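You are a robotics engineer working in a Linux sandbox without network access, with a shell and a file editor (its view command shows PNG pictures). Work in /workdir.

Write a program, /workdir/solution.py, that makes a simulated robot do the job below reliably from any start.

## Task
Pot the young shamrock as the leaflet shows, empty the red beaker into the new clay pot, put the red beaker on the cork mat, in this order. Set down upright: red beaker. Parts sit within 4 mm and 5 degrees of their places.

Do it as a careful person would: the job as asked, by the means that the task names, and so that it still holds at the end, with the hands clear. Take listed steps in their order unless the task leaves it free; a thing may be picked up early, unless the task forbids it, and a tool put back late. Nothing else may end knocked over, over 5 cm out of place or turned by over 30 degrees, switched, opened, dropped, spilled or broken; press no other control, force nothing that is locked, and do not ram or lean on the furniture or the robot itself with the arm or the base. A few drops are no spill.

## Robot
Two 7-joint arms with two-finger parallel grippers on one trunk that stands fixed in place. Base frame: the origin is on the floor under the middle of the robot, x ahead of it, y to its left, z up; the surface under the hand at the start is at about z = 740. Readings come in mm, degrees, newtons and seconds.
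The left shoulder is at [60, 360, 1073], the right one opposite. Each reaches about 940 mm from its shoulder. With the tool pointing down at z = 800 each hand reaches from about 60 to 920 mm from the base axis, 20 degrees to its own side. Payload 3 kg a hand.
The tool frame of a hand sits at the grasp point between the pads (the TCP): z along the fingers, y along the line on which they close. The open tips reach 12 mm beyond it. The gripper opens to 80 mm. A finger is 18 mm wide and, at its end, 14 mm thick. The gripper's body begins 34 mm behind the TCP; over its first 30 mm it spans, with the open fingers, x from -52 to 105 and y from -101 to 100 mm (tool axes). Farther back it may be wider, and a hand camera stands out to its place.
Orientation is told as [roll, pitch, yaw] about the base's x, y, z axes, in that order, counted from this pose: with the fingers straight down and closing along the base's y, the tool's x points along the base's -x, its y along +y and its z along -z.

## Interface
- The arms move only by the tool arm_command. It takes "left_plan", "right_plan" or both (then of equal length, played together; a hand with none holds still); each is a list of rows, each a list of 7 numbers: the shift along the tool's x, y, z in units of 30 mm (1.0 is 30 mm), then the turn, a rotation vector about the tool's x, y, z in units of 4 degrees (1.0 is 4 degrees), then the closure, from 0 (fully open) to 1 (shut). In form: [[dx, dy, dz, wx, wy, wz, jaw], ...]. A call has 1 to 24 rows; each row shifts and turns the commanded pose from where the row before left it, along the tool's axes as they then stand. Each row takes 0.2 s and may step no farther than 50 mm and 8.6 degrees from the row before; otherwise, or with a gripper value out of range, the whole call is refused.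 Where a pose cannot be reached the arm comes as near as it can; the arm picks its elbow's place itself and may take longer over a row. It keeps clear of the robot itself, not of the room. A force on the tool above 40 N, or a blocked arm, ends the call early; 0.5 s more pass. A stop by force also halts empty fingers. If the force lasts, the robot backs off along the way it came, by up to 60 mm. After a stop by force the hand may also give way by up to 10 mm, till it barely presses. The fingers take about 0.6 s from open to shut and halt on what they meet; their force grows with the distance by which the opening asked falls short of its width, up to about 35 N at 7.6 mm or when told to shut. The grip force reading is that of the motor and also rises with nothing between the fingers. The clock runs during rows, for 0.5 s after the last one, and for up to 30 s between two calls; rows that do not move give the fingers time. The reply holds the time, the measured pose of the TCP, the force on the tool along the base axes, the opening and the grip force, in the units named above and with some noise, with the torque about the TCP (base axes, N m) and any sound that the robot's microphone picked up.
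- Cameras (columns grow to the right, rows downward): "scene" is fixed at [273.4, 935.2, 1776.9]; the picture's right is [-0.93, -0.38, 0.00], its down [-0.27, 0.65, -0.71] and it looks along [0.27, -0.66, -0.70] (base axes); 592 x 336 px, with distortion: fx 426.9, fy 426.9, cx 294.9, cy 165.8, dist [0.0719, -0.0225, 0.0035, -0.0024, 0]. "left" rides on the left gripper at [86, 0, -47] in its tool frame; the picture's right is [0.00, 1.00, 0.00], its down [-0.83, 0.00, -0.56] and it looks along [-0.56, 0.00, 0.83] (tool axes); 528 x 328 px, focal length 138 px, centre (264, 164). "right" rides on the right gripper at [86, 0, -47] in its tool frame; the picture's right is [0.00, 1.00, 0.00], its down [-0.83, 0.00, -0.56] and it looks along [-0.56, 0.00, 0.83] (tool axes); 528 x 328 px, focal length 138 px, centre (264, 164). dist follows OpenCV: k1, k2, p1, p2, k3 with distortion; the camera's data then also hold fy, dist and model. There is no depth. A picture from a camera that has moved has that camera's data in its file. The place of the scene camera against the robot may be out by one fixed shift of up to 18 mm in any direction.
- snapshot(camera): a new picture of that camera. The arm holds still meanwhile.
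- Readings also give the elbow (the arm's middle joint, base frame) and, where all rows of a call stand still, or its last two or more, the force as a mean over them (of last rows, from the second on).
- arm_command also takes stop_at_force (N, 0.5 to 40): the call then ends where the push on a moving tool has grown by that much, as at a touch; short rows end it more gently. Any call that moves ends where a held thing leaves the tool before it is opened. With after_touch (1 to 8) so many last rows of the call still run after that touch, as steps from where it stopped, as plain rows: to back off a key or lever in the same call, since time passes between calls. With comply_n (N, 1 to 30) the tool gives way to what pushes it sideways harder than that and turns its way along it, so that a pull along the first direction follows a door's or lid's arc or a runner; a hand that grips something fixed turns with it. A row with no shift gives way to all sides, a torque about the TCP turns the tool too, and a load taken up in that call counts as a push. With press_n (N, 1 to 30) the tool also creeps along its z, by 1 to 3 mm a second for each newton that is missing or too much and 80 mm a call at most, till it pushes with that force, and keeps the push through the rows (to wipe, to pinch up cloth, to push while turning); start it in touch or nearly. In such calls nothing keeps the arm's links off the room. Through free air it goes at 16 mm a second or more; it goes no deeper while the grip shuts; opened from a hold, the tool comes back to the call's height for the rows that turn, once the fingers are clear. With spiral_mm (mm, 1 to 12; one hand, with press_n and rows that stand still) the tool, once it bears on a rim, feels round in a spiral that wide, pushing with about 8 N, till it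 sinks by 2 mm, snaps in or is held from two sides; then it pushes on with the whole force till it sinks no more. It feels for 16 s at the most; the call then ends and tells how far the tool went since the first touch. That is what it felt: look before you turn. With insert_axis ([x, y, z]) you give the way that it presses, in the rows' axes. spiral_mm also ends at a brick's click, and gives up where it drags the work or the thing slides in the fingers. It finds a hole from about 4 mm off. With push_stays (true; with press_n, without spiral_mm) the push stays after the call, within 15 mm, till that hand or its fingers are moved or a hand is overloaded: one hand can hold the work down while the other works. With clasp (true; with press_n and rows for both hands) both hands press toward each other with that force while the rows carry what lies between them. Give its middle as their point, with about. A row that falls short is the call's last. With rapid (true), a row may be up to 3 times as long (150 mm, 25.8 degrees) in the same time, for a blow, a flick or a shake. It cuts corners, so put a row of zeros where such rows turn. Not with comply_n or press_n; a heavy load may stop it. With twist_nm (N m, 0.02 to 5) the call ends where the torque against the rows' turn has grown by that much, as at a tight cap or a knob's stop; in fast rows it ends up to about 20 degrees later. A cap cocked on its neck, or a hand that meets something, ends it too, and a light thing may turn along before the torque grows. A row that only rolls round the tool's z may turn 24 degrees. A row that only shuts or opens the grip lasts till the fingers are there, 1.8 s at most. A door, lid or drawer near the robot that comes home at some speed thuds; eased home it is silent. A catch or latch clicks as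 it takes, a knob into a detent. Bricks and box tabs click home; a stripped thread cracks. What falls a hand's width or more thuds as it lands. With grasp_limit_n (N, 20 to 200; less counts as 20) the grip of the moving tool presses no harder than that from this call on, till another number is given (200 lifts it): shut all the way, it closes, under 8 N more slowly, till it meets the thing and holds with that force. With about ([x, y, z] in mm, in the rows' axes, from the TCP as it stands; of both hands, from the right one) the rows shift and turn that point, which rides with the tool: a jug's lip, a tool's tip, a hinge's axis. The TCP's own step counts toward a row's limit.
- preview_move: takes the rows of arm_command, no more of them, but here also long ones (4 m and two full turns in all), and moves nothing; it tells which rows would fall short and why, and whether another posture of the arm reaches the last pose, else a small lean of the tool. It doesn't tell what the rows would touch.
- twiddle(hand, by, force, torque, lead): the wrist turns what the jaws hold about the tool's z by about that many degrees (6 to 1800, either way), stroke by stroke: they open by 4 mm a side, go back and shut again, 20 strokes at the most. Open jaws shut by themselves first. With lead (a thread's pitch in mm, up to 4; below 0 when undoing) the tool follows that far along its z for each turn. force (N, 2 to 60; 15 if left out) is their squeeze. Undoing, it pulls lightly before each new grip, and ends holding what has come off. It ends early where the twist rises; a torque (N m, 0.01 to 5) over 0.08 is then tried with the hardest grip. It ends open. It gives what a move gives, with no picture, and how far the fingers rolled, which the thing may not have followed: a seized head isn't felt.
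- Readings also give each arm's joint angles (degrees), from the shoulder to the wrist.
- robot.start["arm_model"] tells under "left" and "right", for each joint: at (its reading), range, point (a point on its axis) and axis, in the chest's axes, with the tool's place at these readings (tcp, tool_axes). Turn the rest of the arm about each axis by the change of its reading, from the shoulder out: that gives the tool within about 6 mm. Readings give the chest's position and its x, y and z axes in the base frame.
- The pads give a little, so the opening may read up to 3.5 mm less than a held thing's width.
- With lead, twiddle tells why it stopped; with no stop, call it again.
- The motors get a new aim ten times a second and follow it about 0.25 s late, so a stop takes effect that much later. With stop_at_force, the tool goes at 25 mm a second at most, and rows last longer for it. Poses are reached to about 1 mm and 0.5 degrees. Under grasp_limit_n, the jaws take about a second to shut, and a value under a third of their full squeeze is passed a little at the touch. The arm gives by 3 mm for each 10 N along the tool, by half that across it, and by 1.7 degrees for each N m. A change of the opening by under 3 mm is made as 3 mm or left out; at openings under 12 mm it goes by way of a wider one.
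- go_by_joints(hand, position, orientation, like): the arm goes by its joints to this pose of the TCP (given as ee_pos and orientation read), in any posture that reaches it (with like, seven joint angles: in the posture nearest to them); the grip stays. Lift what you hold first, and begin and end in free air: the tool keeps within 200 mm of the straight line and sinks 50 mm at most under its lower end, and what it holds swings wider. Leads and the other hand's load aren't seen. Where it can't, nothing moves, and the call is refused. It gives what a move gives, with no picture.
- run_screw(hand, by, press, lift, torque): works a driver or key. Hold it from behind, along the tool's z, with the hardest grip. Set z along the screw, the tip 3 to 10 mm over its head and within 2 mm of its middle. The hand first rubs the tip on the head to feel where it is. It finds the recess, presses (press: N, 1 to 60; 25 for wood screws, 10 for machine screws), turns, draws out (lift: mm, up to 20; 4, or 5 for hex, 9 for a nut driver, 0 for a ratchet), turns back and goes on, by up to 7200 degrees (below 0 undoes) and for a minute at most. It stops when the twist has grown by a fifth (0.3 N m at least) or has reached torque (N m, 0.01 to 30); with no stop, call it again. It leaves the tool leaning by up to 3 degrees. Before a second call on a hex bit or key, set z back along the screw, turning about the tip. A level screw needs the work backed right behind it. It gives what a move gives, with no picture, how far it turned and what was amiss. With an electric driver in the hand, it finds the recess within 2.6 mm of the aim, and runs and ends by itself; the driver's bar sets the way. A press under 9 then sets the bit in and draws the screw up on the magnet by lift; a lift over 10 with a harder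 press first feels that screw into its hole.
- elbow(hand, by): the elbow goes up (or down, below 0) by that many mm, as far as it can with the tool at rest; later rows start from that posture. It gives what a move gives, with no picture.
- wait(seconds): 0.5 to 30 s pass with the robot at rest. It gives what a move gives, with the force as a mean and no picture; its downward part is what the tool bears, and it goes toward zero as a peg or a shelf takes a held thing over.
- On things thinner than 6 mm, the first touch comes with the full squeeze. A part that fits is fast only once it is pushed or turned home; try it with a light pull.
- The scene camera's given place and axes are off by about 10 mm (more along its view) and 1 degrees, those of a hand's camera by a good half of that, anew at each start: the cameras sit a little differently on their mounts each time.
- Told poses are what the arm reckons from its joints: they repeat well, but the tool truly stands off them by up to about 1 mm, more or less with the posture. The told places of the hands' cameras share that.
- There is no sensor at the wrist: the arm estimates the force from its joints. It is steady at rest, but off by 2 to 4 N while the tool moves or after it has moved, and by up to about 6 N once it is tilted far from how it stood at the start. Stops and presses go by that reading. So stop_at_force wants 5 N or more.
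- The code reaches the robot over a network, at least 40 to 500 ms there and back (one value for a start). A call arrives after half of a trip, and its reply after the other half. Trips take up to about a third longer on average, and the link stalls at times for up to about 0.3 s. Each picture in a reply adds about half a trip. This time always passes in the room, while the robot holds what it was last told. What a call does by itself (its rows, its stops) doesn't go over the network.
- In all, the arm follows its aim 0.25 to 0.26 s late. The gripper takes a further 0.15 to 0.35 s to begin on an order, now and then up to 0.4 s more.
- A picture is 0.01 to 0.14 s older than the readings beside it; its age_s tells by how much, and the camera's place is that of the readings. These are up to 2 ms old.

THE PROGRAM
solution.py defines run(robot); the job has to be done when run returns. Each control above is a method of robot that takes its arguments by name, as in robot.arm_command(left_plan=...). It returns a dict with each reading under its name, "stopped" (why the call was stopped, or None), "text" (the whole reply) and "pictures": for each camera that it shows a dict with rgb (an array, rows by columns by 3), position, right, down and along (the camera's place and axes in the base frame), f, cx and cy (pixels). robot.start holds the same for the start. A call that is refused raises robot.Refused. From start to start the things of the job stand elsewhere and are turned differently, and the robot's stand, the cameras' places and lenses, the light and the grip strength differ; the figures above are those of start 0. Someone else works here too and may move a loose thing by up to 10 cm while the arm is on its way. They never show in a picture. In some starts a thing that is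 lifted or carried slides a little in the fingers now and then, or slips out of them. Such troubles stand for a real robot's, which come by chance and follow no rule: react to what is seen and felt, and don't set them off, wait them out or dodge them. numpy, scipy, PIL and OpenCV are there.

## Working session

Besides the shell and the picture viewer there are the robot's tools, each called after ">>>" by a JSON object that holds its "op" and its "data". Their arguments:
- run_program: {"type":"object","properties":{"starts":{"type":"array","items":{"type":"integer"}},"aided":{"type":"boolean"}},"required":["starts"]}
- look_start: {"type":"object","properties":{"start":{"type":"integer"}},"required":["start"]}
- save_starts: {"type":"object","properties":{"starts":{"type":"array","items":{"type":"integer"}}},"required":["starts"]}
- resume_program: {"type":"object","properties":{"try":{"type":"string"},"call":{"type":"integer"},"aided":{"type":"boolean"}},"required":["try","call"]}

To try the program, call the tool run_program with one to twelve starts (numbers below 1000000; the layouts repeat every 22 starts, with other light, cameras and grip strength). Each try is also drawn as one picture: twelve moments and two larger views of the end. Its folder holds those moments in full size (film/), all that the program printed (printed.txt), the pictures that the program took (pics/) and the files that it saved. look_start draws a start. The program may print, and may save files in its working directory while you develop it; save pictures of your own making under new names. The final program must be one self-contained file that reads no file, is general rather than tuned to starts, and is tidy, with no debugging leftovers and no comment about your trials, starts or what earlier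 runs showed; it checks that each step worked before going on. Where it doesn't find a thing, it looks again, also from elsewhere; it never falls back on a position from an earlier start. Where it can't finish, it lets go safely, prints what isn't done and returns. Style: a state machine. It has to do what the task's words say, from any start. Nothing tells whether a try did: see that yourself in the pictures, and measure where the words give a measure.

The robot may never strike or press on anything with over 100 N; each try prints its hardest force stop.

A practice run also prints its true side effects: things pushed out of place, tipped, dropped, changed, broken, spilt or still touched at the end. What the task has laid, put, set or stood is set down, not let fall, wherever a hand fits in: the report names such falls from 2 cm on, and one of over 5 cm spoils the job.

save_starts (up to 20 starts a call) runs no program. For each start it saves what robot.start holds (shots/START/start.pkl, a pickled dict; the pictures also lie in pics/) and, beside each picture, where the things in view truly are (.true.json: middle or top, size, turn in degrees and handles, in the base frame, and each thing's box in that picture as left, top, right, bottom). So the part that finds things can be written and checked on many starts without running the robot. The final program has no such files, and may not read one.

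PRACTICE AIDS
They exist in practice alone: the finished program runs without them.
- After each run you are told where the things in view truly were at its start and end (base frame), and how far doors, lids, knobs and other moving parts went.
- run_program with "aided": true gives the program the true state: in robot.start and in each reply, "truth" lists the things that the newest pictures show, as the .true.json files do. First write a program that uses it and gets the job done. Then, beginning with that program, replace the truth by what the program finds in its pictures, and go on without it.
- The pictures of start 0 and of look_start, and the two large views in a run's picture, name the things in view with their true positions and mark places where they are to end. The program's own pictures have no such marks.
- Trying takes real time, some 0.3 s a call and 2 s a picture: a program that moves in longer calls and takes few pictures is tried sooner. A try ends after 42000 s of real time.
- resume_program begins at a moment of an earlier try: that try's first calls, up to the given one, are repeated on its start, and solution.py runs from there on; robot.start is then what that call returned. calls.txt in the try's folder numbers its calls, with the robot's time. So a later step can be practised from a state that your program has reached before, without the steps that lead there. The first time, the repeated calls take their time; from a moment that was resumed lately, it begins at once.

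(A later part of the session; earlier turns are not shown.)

```bash
cd /workdir; wc -l src/*.py
```

```text
  106 src/00_head.py
  137 src/10_shapes.py
  183 src/20_arm.py
  380 src/30_eyes.py
  402 src/40_planner.py
  508 src/50_job.py
 1716 total
```

```bash
cd /workdir; cat src/00_head.py src/10_shapes.py
```

```text
"""Pot the young shamrock as the leaflet shows, pour the soil in, and put the beaker on the cork mat.

The leaflet's order is: saucer into the stand, pot, drainage disc, coir disc, shamrock, and the label into its slot.

The job is a state machine (class Job). It rests on a model of the things on the table (World), on pictures of the
hand cameras that keep this model up to date (View), on functions that plan grips and paths in it, and on the two
arms (Arm). Lengths are in mm and angles in degrees, joint angles in radians. A pose is a 4 x 4 matrix in the base
frame; the pose of a thing is that of the middle of its foot.
"""
from collections import Counter, namedtuple
from itertools import product

import cv2
import numpy as np
from scipy.ndimage import map_coordinates, maximum_filter1d
from scipy.spatial.transform import Rotation

# ---------------------------------------------------------------------------------------------------- geometry

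TABLE = 740.0
UP = np.array([0.0, 0.0, 1.0])
POINTING_DOWN = np.diag([-1.0, 1.0, -1.0])


def heading(azimuth):
    """The level unit vector at this azimuth."""
    return np.array([np.cos(np.radians(azimuth)), np.sin(np.radians(azimuth)), 0.0])


def bearing(vector):
    """The azimuth of a vector."""
    return np.degrees(np.arctan2(vector[1], vector[0]))


def wrapped(angle):
    return (angle + 180.0) % 360.0 - 180.0


def frame(position=(0.0, 0.0, 0.0), axes=np.eye(3)):
    pose = np.eye(4)
    pose[:3, :3], pose[:3, 3] = axes, position
    return pose


def turning(vector):
    """The rotation matrix of a rotation vector."""
    return Rotation.from_rotvec(np.radians(vector)).as_matrix()


def upright(x=0.0, y=0.0, z=0.0, yaw=0.0):
    return frame((x, y, z), turning(UP * yaw))


def shifted(pose, offset):
    return frame(offset) @ pose


def backed(pose, distance):
    """A tool pose, drawn back along the fingers."""
    return pose @ frame((0.0, 0.0, -distance))


def inverse(pose):
    return np.linalg.inv(pose)


def place_of(pose):
    return pose[..., :3, 3]


def yaw_of(pose):
    return bearing(pose[:3, 0])


def apply(pose, points):
    """Points given in a frame, or in each of a stack of frames, as seen from outside."""
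    return points @ np.swapaxes(pose[..., :3, :3], -1, -2) + pose[..., None, :3, 3]


def turn_between(first, second):
    """The rotation vector that leads from one pose to another, in the axes of the first."""
    return np.degrees(Rotation.from_matrix(first[:3, :3].T @ second[:3, :3]).as_rotvec())


def apart(first, second):
    """The distance and the angle between two poses."""
    return np.linalg.norm(place_of(first) - place_of(second)), np.linalg.norm(turn_between(first, second))


def blend(first, second, share):
    return frame(place_of(first) + share * (place_of(second) - place_of(first)),
                 first[:3, :3] @ turning(share * turn_between(first, second)))


def leaning(azimuth, lean, camera_up=False):
    """Tool axes with the fingers leaning from straight down toward an azimuth; the jaws close level."""
    ahead, angle = heading(azimuth), np.radians(lean)
    along = np.sin(angle) * ahead - np.cos(angle) * UP
    camera = (np.cos(angle) * ahead + np.sin(angle) * UP) * (1 if camera_up else -1)
    return np.column_stack([camera, np.cross(along, camera), along])


def unit(vectors):
    return vectors / np.maximum(np.linalg.norm(vectors, axis=-1, keepdims=True), 1e-9)


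# ------------------------------------------------------------------------------------------------------ things

def ring(radius, z, count=64):
    angles = np.linspace(0, 2 * np.pi, count, endpoint=False)
    return np.column_stack([radius * np.cos(angles), radius * np.sin(angles), np.full(count, float(z))])


def corners(box):
    """The corners of a box that is given by its spans along x, y and z."""
    return np.array(list(product(*box)), float)


def lattice(box, spacing):
    """Points all over the faces of a box."""
    points = np.array(list(product(*(np.linspace(a, b, int(np.ceil(abs(b - a) / spacing)) + 1) for a, b in box))))
    return points[np.isclose(points[:, :, None], np.array(box)).any(axis=(1, 2))]


class Turned:
    """A round solid, given by its half section (radius, z); each hull lists the circles of a convex part of it."""
    SCALE, SIZE, FLOOR = 2, 400, 200

    def __init__(self, section, *hulls):
        section = np.array(section, float)
        solid = np.zeros((self.SIZE * self.SCALE,) * 2, np.uint8)
        cv2.fillPoly(solid, [np.rint((section + (0, self.FLOOR)) * self.SCALE).astype(np.int32)], 1)
        outside, inside = (cv2.distanceTransform(m, cv2.DIST_L2, cv2.DIST_MASK_PRECISE) for m in (1 - solid, solid))
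        self.field = (outside - inside) / self.SCALE
        self.hulls = [np.vstack([ring(*circle) for circle in hull]) for hull in hulls or [section]]
        self.skin = np.vstack([ring(r, z, int(r / 2) + 1) for r, z in section])
        self.radius, self.height = section.max(axis=0)

    def distance(self, points):
        cells = np.stack([points[..., 2] + self.FLOOR, np.hypot(points[..., 0], points[..., 1])]) * self.SCALE
        rows, columns = np.clip(np.rint(cells).astype(int), 0, len(self.field) - 1)
        return self.field[rows, columns]


class Boxes:
    """A solid made of boxes, which may all lean by one angle about x."""

    def __init__(self, *boxes, lean=0.0):
        self.boxes, self.axes = np.array(boxes, float), turning((lean, 0.0, 0.0))
        self.hulls = [lattice(box, 14) @ self.axes.T for box in boxes]
        self.skin = np.vstack(self.hulls)
        self.radius, self.height = np.hypot(*self.skin.T[:2]).max(), self.skin[:, 2].max()

    def distance(self, points):
        beyond = np.abs((points @ self.axes)[..., None, :] - self.boxes.mean(axis=2)) - np.ptp(self.boxes, axis=2) / 2
        return (np.linalg.norm(np.maximum(beyond, 0), axis=-1) + np.minimum(beyond.max(axis=-1), 0)).min(axis=-1)


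class Stand(Boxes):
    """A box with a round recess."""

    def distance(self, points):
        recess = np.maximum(np.linalg.norm((points - RECESS)[..., :2], axis=-1) - 67.5, 6 - points[..., 2])
        return np.maximum(super().distance(points), -recess)


SHAPES = {
    "stand": Stand(((-87.7, 87.7), (-103.7, 103.7), (0, 20.2))),
    "saucer": Turned([(0, 0), (64.2, 0), (71.55, 26.2), (65.8, 26.2), (54.7, 4.5), (0, 4.5)]),
    "pot": Turned([(0, 0), (47, 0), (56, 34), (66, 68.6), (69, 68.6), (70.7, 85.4), (64.5, 85.4), (42.2, 7), (0, 7)],
                  [(47, 0), (66, 68.6)], [(69, 68.6), (70.7, 85.4)]),
    "drainage disc": Turned([(0, 0), (27.7, 0), (27.7, 11), (0, 11)]),
    "coir disc": Turned([(0, 0), (27.7, 0), (27.7, 12), (0, 12)]),
    "shamrock": Turned([(0, 0), (22, 0), (27.5, 46), (48, 62), (48, 80), (42, 90), (29, 110), (16, 121), (0, 128)],
                       [(22.4, 0), (24.1, 5), (26.3, 18), (27.2, 32), (27.2, 40), (24.7, 46)]),
    "label": Boxes(((-27.7, 27.7), (-2, 2), (14, 43.4)), ((-7, 7), (-2, 2), (0, 14))),
    "block": Boxes(((-34, 34), (-25, 25), (0, 21))),
    "beaker": Turned([(0, 0), (25.8, 0), (26.7, 35), (27.6, 70), (28.5, 105), (29.4, 139.7), (27, 139.7), (23, 4),
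                      (0, 4)]),
    "mat": Boxes(((-54.8, 54.8), (-54.8, 54.8), (0, 5))),
    "leaflet": Boxes(((-210, 210), (0, 4), (0, 297)), lean=-27.0),
}

# The places of the parts in the stand's frame, and how far the label's foot is above that of its block.
SLOT = np.array([0.0, -87.5, 21.0])
RECESS = np.array([0.0, 16.0, 0.0])
SEATS = {name: frame(RECESS + UP * height) for name, height in
         {"saucer": 6.0, "pot": 11.5, "drainage disc": 19.0, "coir disc": 31.0, "shamrock": 44.0}.items()}
SEATS["label"] = frame(SLOT - UP * 14)
LABEL_RISE = 7.0

# The gripper in its tool frame: housing, connector, camera and the camera's stalk.
PALM = [((-20, 20), (-100, 100), (-60, -34)), ((-28, 28), (-102, 102), (-155, -60)),
        ((-52, -28), (-16, 16), (-80, -44)), ((72, 114), (-16, 16), (-82, -50)), ((28, 72), (-5, 5), (-98, -72))]
PALM_POINTS = np.vstack([lattice(box, 11 if box[2][1] > -55 else 22) for box in PALM])
LENS, GAZE = np.array([86.0, 0.0, -47.0]), np.array([-0.5633, 0.0, 0.8262])


def fingers(opening):
    """The boxes of both fingers in the tool frame."""
    sections = ((9, 14, (0, 12)), (10, 17, (-8, 0)), (10.5, 22, (-17, -8)), (10.5, 25, (-34, -17)))
    return [((-width, width), sorted((side * opening / 2, side * (opening / 2 + thickness))), span)
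            for side in (1, -1) for width, thickness, span in sections]


def gripper_points(opening):
    return np.vstack([PALM_POINTS] + [lattice(box, 9) for box in fingers(opening)])


class World(dict):
    """The poses of the things, by name."""

    def without(self, *names):
        return World({name: pose for name, pose in self.items() if name not in names})

    def moved(self, name, pose):
        return World({**self, name: pose})

    def distance(self, points, limit=60.0, table=True):
        """How far the points are from the nearest thing or the table, up to a limit."""
        flat = points.reshape(-1, 3)
        nearest = np.minimum(flat[:, 2] - TABLE, limit) if table else np.full(len(flat), limit)
        for name, pose in self.items():
            shape = SHAPES[name]
            offset, span = flat - place_of(pose), shape.radius + limit + shape.height * np.hypot(*pose[:2, 2])
            near = (offset[:, 0] ** 2 + offset[:, 1] ** 2 < span ** 2) & (offset[:, 2] < shape.height + span)
            nearest[near] = np.minimum(nearest[near], shape.distance(offset[near] @ pose[:3, :3]))
        return nearest.reshape(points.shape[:-1])

    def clearance(self, poses, points, limit=25.0, table=True):
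        """For each pose, the gap that is left round the points that ride with it."""
        return np.concatenate([self.distance(apply(poses[k:k + 200], points), limit, table).min(axis=1)
                               for k in range(0, len(poses), 200)])

    def settled(self, name, pose):
        """Where a thing comes to stand if it sinks straight down from a pose."""
        heights = np.append(np.arange(pose[2, 3] + 3, TABLE, -0.5), TABLE)
        sunk = np.array([upright(*place_of(pose)[:2], z, yaw_of(pose)) for z in heights])
        foot = SHAPES[name].skin[SHAPES[name].skin[:, 2] < 1] / 2
        blocked = self.without(name).clearance(sunk, foot, table=False) < 0
        return sunk[np.append(blocked[1:], True).argmax()]
```

```bash
cd /workdir; cat src/50_job.py | head -420
```

```text
# --------------------------------------------------------------------------------------------------------- job

STEPS = ("saucer", "pot", "drainage disc", "coir disc", "shamrock", "label", "soil", "soil", "beaker")

# What each part is aimed at while it is carried. The beaker hides its goals, so it goes by the last look at them.
BEARERS = {"saucer": ["stand"], "pot": ["stand", "saucer"], "drainage disc": ["stand", "pot"],
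           "coir disc": ["stand", "pot"], "shamrock": ["stand", "pot"], "label": ["stand"], "soil": [], "beaker": []}

# How far a thing may sit from its place, how near those are brought that can be corrected, and in how many tries.
TOLERANCE, NEARLY, PATIENCE = 4.0, 20.0, 6
AIMS = {"pot": 2.2, "drainage disc": 2.5, "coir disc": 2.5, "shamrock": 2.0, "label": 2.5}

# The soil is poured from the robot's side, and shoves what lies in the pot away from it.
SHOVE = np.array([0.9, 0.0, 0.0])

# Where the left camera surveys the table from, with the hand's azimuth and lean; the right one mirrors it.
SURVEY = (((570, 330, 1080), 0, -8), ((700, 400, 1050), -80, -15), ((600, 60, 1080), -15, -15),
          ((720, -10, 1040), 75, -10), ((550, 200, 1010), -25, 12))
PARKED = (430.0, 480.0, 1120.0)
LANDMARKS = ("saucer", "pot", "beaker", "stand", "mat")
TALL = ("saucer", "pot", "shamrock", "label", "beaker")

# Where the label's stem feels for its slot, along and across it.
DABS = ((0, 0), (0, 1.8), (0, -1.8), (0, 3.6), (0, -3.6), (2.5, 0), (-2.5, 0))

# The force that counts as a touch, and the darkness of soil.
TOUCH, SOIL = 7.0, 0.967


class Stuck(Exception):
    """The job cannot go on."""


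class Job:
    """The state machine. Each state is a method that returns the next state."""

    def __init__(self, robot):
        self.robot, self.readings = robot, dict(robot.start)
        self.arms = [Arm(robot, side, self.readings) for side in ("left", "right")]
        self.cameras = {arm: Camera() for arm in self.arms}
        self.world, self.ground, self.doubted = World(), None, set()
        self.todo, self.flaws = list(STEPS), []
        self.tries, self.alarms, self.stumbles, self.pours = Counter(), Counter(), 0, []
        self.arm = self.name = self.transfer = self.asides = self.held = self.delivery = None

    def run(self):
        state = self.survey
        try:
            while state:
                state = state()
        except (Stuck, self.robot.Refused) as reason:
            print("Stopped:", reason)
            self.give_up()
        for arm in self.arms:
            self.park(arm)
        for line in self.flaws + [step + ": not done" for step in dict.fromkeys(self.todo)]:
            print(line)

    # States

    def survey(self):
        """Look over the table with both hands, calibrate their cameras and find every thing."""
        views = self.sweep()
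        for camera in self.cameras.values():
            camera.white = learn_white([view for view in views if view.camera is camera])
        for name in LANDMARKS:
            self.world[name] = search(name, views, self.world, margin=12)[0]
        fit(views, self.world, dict.fromkeys(LANDMARKS, RESTING), (8, 6, 4, 3, 2, 1.5), tuple(self.cameras.values()))
        missing = [name for name in [*SEARCHES, "drainage disc"] if name != "block" and not self.find(name, views)]
        for name in missing:
            self.world.pop(name, None)
        for name in missing:
            if name != "leaflet" and not self.seek(name):
                raise Stuck("cannot find the " + name)
        turns = [self.world["stand"] @ upright(yaw=yaw) for yaw in (0, 180)]
        self.world["stand"] = max(turns, key=lambda pose: darkness(views, self.world, apply(pose, SLOT[None])))
        self.ground = cv2.convexHull(np.vstack([apply(pose, SHAPES[name].skin)[:, :2]
                                                for name, pose in self.world.items()]).astype(np.float32))
        if not self.examine("shamrock"):
            self.doubted.add("shamrock")
        return self.locate

    def locate(self):
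        """Find again whatever is not where it was thought to be; what bears other things comes first."""
        for name in sorted(self.doubted, key=list(SHAPES).index):
            if not (name in DISCS and self.examine(name, "stand") or self.seek(name)):
                raise Stuck("cannot find the " + name)
        self.doubted.clear()
        return self.judge

    def judge(self):
        """A step is done when its thing has been seen in its place; one that is nearly there is tried again."""
        step, miss = self.todo[0], self.miss()
        final = miss < NEARLY and self.tries[step] >= PATIENCE
        if miss < (TOLERANCE if final else AIMS.get(step, TOLERANCE)):
            self.todo.pop(0)
        elif final:
            self.flaws.append("%s: %.0f mm off its place" % (self.todo.pop(0), miss))
        return self.choose if self.todo else None

    def choose(self):
        """Plan the next transfer: the next step itself, or one that makes room for it."""
        step = self.todo[0]
        self.tries[step] += 1
        if self.tries[step] > 2 * PATIENCE:
            raise Stuck("too many tries at the " + step)
        name, goals = self.task()
        loose = [thing for thing in reversed(self.todo) if thing not in ("soil", "label")]
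        awkward = step == "saucer" and self.tries[step] < PATIENCE and not self.workable()
        self.transfer = (awkward and plan_stand(self.arms, self.world, self.ground)
                         or plan_step(self.arms, name, goals, self.world, self.ground, loose))
        if not self.transfer:
            if self.miss() > NEARLY:
                raise Stuck("no way to handle the " + step)
            self.tries[step] = PATIENCE
            return self.judge
        self.arm, self.name = self.transfer.arm, self.transfer.name
        self.asides = None if self.transfer.goals is goals else self.transfer.goals
        self.world[self.name] = self.transfer.start
        return self.approach

    def approach(self):
        """Bring the open jaws round the thing by stages, looking at each whether it is still there."""
        arm, name, grip = self.arm, self.name, self.transfer.grip
        before, opening = backed(grip, STANDOFF), HANDLING[name].gap
        rise = max(0.0, SHAPES[name].height + 12 - apply(before, gripper_points(opening))[:, 2].min())
        stages = densified([shifted(before, UP * rise), before, grip][int(rise < 5):], step=30)
        if not self.travel(arm, self.world[name] @ stages[0], self.transfer.joints, opening):
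            return self.recover
        for stage in [*stages[1:], grip]:
            view = self.look(arm)
            self.watch(view)
            if (self.doubted or not self.confirm(name, view, faint=stage is grip)
                    or not arm.follow([self.world[name] @ stage], step=10, stop_at_force=TOUCH)):
                return self.recover
        return self.grasp

    def grasp(self):
        """Close the jaws and lift; their opening and the camera tell whether the thing is held."""
        arm, handling = self.arm, HANDLING[self.name]
        arm.set_jaws(0, grasp_limit_n=handling.squeeze)
        if not handling.widths[0] < arm.opening < handling.widths[1]:
            return self.recover
        self.held, self.stumbles = inverse(arm.pose) @ self.world[self.name], 0
        if arm.follow([shifted(arm.pose, UP * 24)], step=8) and self.weigh_up(self.look(arm)):
            return self.carry
        return self.recover

    def carry(self):
        """Take the thing to just above its goal, and correct that by sight until both agree."""
        arm, name = self.arm, self.name
        bearers = BEARERS[self.todo[0]] if self.asides is None else ["block"] * (name == "label")
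        for looks in range(6):
            if self.todo[0] == "soil" and self.asides is None and self.slid():
                return self.divert
            start = arm.pose @ self.held
            goals = self.task()[1] if self.asides is None else self.asides
            self.delivery = plan_delivery(arm, name, start, goals, self.world)
            if not self.delivery:
                return self.divert
            if not arm.follow(self.delivery.path @ inverse(self.held), step=25, turn=5):
                return self.recover
            end = self.delivery.path[-1]
            distance, angle = apart(start, shifted(end, UP * (start - end)[2, 3]))
            if looks == 5 or looks and distance < 2.5 and angle < 2:
                return self.set_down if goals.shape[1] == 1 else self.pour if name == "beaker" else self.nudge
            view = self.look(arm)
            if not self.weigh_up(view):
                return self.recover
            if not all(self.confirm(bearer, view) for bearer in bearers):
                if not self.seek(bearers[0]):
                    self.doubted.add(bearers[0])
                    return self.divert
                if "block" in bearers or name == "saucer" and not self.workable():
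                    return self.divert

    def divert(self):
        """Head for a free spot: the thing has served its turn, or this grip will not do for its goal."""
        self.stumbles += 1
        if self.stumbles > 6:
            raise Stuck("nowhere to put the " + self.name)
        self.asides = self.free_places()
        return self.carry

    def nudge(self):
        """Lower the label's stem behind a disc, push, and draw back the same way."""
        arm = self.arm
        above, behind, home = np.array([self.delivery.path[-1], *self.delivery.goal]) @ inverse(self.held)
        if arm.follow([behind], step=5, stop_at_force=TOUCH):
            arm.follow([home], step=1)
            arm.follow([behind], step=2)
        self.doubted.add(self.todo[0])
        return self.divert if arm.follow([above], step=10) else self.recover

    def pour(self):
        """Tip the beaker slowly, shaking it, with its lip between the leaves and the rim, and right it again."""
        arm, tools, first = self.arm, self.delivery.goal @ inverse(self.held), len(LEAD_IN)
        legs = tools[first + 1:HALF + 1 if self.todo[1] == "soil" else None].reshape(-1, LEG, 4, 4)
        if (arm.follow(tools[:first], step=15, turn=4) and arm.follow([tools[first]], step=5, turn=1.5)
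                and all(self.weigh_up(self.look(arm)) and not self.slid() and arm.follow(leg, linger=3.6, shake=4.5)
                        for leg in legs)):
            self.robot.wait(seconds=1.0)
            self.todo.pop(0)
            self.pours.append(self.delivery.goal)
        reached = np.argmin([apart(arm.pose, tool)[1] for tool in tools])
        # The way back needs only one pass along the rim. An empty beaker takes it higher up, clear of the heap.
        swept = STAGES[reached::-1, 3] < 1
        back = tools[reached::-1][~swept | np.logical_and.accumulate(swept)]
        rise = 0 if self.todo[0] == "soil" else 40
        if arm.follow(shifted(back, UP * rise), step=10, turn=3.5) and self.weigh_up(self.look(arm)):
            return self.carry
        return self.recover

    def set_down(self):
        """Lower the thing until it rests, let go and draw back."""
        arm, name, goal = self.arm, self.name, self.delivery.goal[0]
        level = (self.seat() if self.asides is None else self.asides[0, 0])[2, 3]
        overshoot = 1.5 * (goal[2, 3] < level + 1 and name != "shamrock")
        tool = goal @ inverse(self.held)
        aim = self.feel_for_slot(tool) if name == "label" else tool
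        if aim is not None:
            arm.follow([shifted(aim, UP * -overshoot)], step=5, stop_at_force=TOUCH)
        if not self.holding():
            return self.recover
        if (arm.pose - tool)[2, 3] > 4 and self.stumbles < 6:
            self.stumbles += 1
            arm.follow([shifted(arm.pose, UP * 20)], step=10)
            return self.carry
        self.world[name] = upright(*place_of(goal)[:2], level, yaw_of(goal))
        self.release()
        return self.check

    def check(self):
        """Measure where the thing has come to rest. The floor of the beaker shows red if the soil is out."""
        bearers = [] if self.asides is not None else ["mat" if self.name == "beaker" else "stand"]
        views = self.examine(self.name, *bearers)
        if not views:
            self.doubted.add(self.name)
        elif self.todo == ["beaker"] and darkness(views, self.world, apply(self.world["beaker"], ring(12, 6))) > SOIL:
            if len(self.pours) < 3:
                self.todo.insert(0, "soil")
            else:
                self.flaws.append("soil: some seems to be left in the beaker")
        return self.locate

    def recover(self):
        """A move was cut short. With the thing still in hand, find another way; else draw back and look again."""
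        if self.holding():
            self.stumbles += 1
            if self.stumbles < 6:
                return self.carry if self.stumbles < 3 else self.divert
        self.let_go()
        self.doubted.add(self.name)
        return self.locate

    # What the states share: goals

    def seat(self):
        """The place of the thing of the present step; a part of the stack also keeps near to the one below it."""
        step = self.todo[0]
        if step not in SEATS:
            return shifted(self.world["mat"], UP * SHAPES["mat"].height)
        seat = shifted(self.world["stand"] @ SEATS[step], -SHOVE * (step in (*DISCS, "shamrock")))
        below = seat if step in ("saucer", "label") else self.world[STEPS[STEPS.index(step) - 1]]
        return shifted(seat, place_of(below - seat) * (1, 1, 0) / 3)

    def stack(self):
        """The stand and the parts that it bears, from the bottom up."""
        return ["stand"] + [part for part, seat in SEATS.items()
                            if part in self.world and apart(self.world[part], self.world["stand"] @ seat)[0] < NEARLY]

    def workable(self):
        return workable(self.arms, self.world, self.world["stand"])

    def miss(self):
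        """How far the thing of the present step is from its place."""
        step = self.todo[0]
        return np.inf if step == "soil" else np.linalg.norm(place_of(self.world[step] - self.seat()))

    def task(self):
        """The thing to take in hand for the present step, and its goals."""
        step = self.todo[0]
        if step == "soil":
            return "beaker", pourings(self.world, *self.pours[-1:])
        if step in DISCS and self.miss() < NEARLY:
            return "label", nudgings(step, self.world[step], self.seat())
        return step, seatings(step, self.seat())

    def free_places(self):
        """The goals of putting the held thing aside; the label stands only in its block."""
        if self.name == "label":
            return placings("label", shifted(self.world["block"], UP * LABEL_RISE))
        world = self.world.moved(self.name, self.arm.pose @ self.held)
        return np.concatenate([spins(frame(spot))[:, None]
                               for spot in spread_spots([self.arm], self.name, world, self.ground, False)])

    # Looking

    def look(self, arm):
        picture = self.robot.snapshot(camera=arm.side)["pictures"][arm.side]
        load = World({self.name: arm.pose @ self.held} if self.held is not None and arm is self.arm else {})
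        return View(picture, self.cameras[arm], arm.pose, arm.opening, load)

    def sweep(self):
        """Pictures of the whole table."""
        views = []
        for arm in self.arms:
            for eye, azimuth, lean in SURVEY:
                axes = leaning(azimuth * arm.outward, lean)
                tool = frame(np.multiply(eye, (1, arm.outward, 1)) - axes @ LENS, axes)
                self.travel(arm, tool, arm.chain.solve(tool[None])[0][0])
                views.append(self.look(arm))
        return views

    def look_from(self, eye, target):
        """A picture from a given place, as a list that is empty if no hand gets there."""
        for arm in sorted(self.arms, key=lambda arm: (arm is not self.arm, -arm.outward * target[1])):
            choice = plan_view(arm, eye, target, self.world)
            if choice and self.travel(arm, *choice):
                return [self.look(arm)]
        return []

    def find(self, name, views, region=TABLE_REGION, base=TABLE):
        """Search the views for a thing that stands at some height. True if it is found."""
        if name == "drainage disc":
            result = fit_holes(views, region, base)
            found = result.support > 0.65
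        else:
            pose, score = search(name, views, self.world, LEAFLET_REGION if name == "leaflet" else region, base)
            pose = shifted(pose, UP * LABEL_RISE * (name == "label" and base == TABLE))
            result = fit(views, self.world.moved(name, pose), {name: RESTING})[name]
            found = score > 0.3 and (result.support > SURE or name in ("shamrock", "leaflet"))
        if found:
            self.note(name, result.pose)
        return found

    def note(self, name, pose):
        """Enter a thing's new pose, and take along what it bears or belongs to."""
        if name in ("stand", "block") and name in self.world:
            pose = pose @ upright(yaw=180 * (abs(wrapped(yaw_of(pose) - yaw_of(self.world[name]))) > 90))
        if name in ROUND and name in self.world:
            pose = upright(*place_of(pose), yaw_of(self.world[name]))
        if name in self.world and "stand" in self.world and name in (stack := self.stack()):
            change = pose @ inverse(self.world[name])
            self.world.update({part: change @ self.world[part] for part in stack[stack.index(name):]})
        if name == "label" and (name not in self.world or apart(self.world[name], self.world["block"])[0] < 10):
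            self.world["block"] = shifted(pose, UP * -LABEL_RISE)
        self.world[name] = pose

    def confirm(self, name, view, faint=False):
        """False if a view shows that a thing is not where it is thought to be; else its pose is refined."""
        result = measure(name, view, self.world.without(*view.load))
        if result.count < FEW or name == "shamrock" and result.pose[2, 3] > TABLE + 20:
            return True
        near = np.linalg.norm(place_of(result.pose - self.world[name])) < 7
        if near and result.support > (0.7 if name == "stand" else SURE):
            # Seen at a slant, holes tell too little of their distance to go by.
            self.note(name, self.world[name] if name == "drainage disc" else result.pose)
            return True
        return near and faint and result.support > GONE or not self.alarm(name)

    def alarm(self, name):
        """Whether to heed a view that misses a thing: one found again and again in one step is just hard to see."""
        self.alarms[self.todo[0], name] += 1
        return self.alarms[self.todo[0], name] <= 2

    def watch(self, view):
        """Doubt the tall things on the table that a view shows to be gone."""
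        for name in set(TALL) - set(self.stack()) - {self.name}:
            if np.linalg.norm(place_of(self.world[name]) - view.eye) < 400:
                result = fit_leaves(view, self.world) if name == "shamrock" else measure(name, view, self.world)
                if result.count >= FEW and result.support < GONE and self.alarm(name):
                    self.doubted.add(name)

    def examine(self, name, *bearers):
        """Measure a thing, and those that bear it, from close above; the list of views is empty if it is not there."""
        foot = place_of(self.world[name])
        eye = foot + UP * (FOLIAGE_EYE if name == "shamrock" else SHAPES[name].height + 190)
        for view in self.look_from(eye - 130 * self.world[name][:3, 1] * (name == "label"), foot):
            self.watch(view)
            self.doubted.update(bearer for bearer in bearers if not self.confirm(bearer, view))
            result = (fit_foliage(view, self.world[name]) if name == "shamrock"
                      else measure(name, view, self.world, RESTING))
            if result.support > SURE:
                self.note(name, result.pose)
                return [view]
        return []

    def seek(self, name):
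        """Look for a thing round its last place, then all over the table. True if it is found."""
        def found(views, region, base=TABLE):
            return views and self.find(name, views, region, base) and (name != "shamrock" or self.examine(name))

        if name in self.world:
            views = []
            for side in (1, -1):
                views += self.look_round(place_of(self.world[name]), side)
                result = measure(name, views[-1], self.world) if views and name != "shamrock" else None
                if result and result.count >= FEW and result.support > 0.75:
                    # A glance past a load is too coarse for small corrections.
                    if self.held is None or np.linalg.norm(place_of(result.pose - self.world[name])) > 5:
                        self.note(name, result.pose)
                    return True
            last = self.world[name]
            if (last[2, 3] > TABLE + 3 and found(views, surroundings(last, 140), last[2, 3])
                    or found(views, surroundings(last, 240))):
                return True
        return self.held is None and found(self.sweep(), TABLE_REGION)

    def look_round(self, target, side):
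        """A picture of a place from one side, as a list that is empty if no hand gets there."""
        if self.held is None:
            return self.look_from(target + (-130, 70 * side, 320), target)
        arm = self.arm
        delivery = plan_peek(arm, self.name, arm.pose @ self.held, target, side, self.world)
        return [self.look(arm)] if delivery and arm.follow(delivery.path @ inverse(self.held)) else []

    def weigh_up(self, view):
        """Measure how the thing sits in the hand. False if it is not there."""
        name, handling = self.name, HANDLING[self.name]
```

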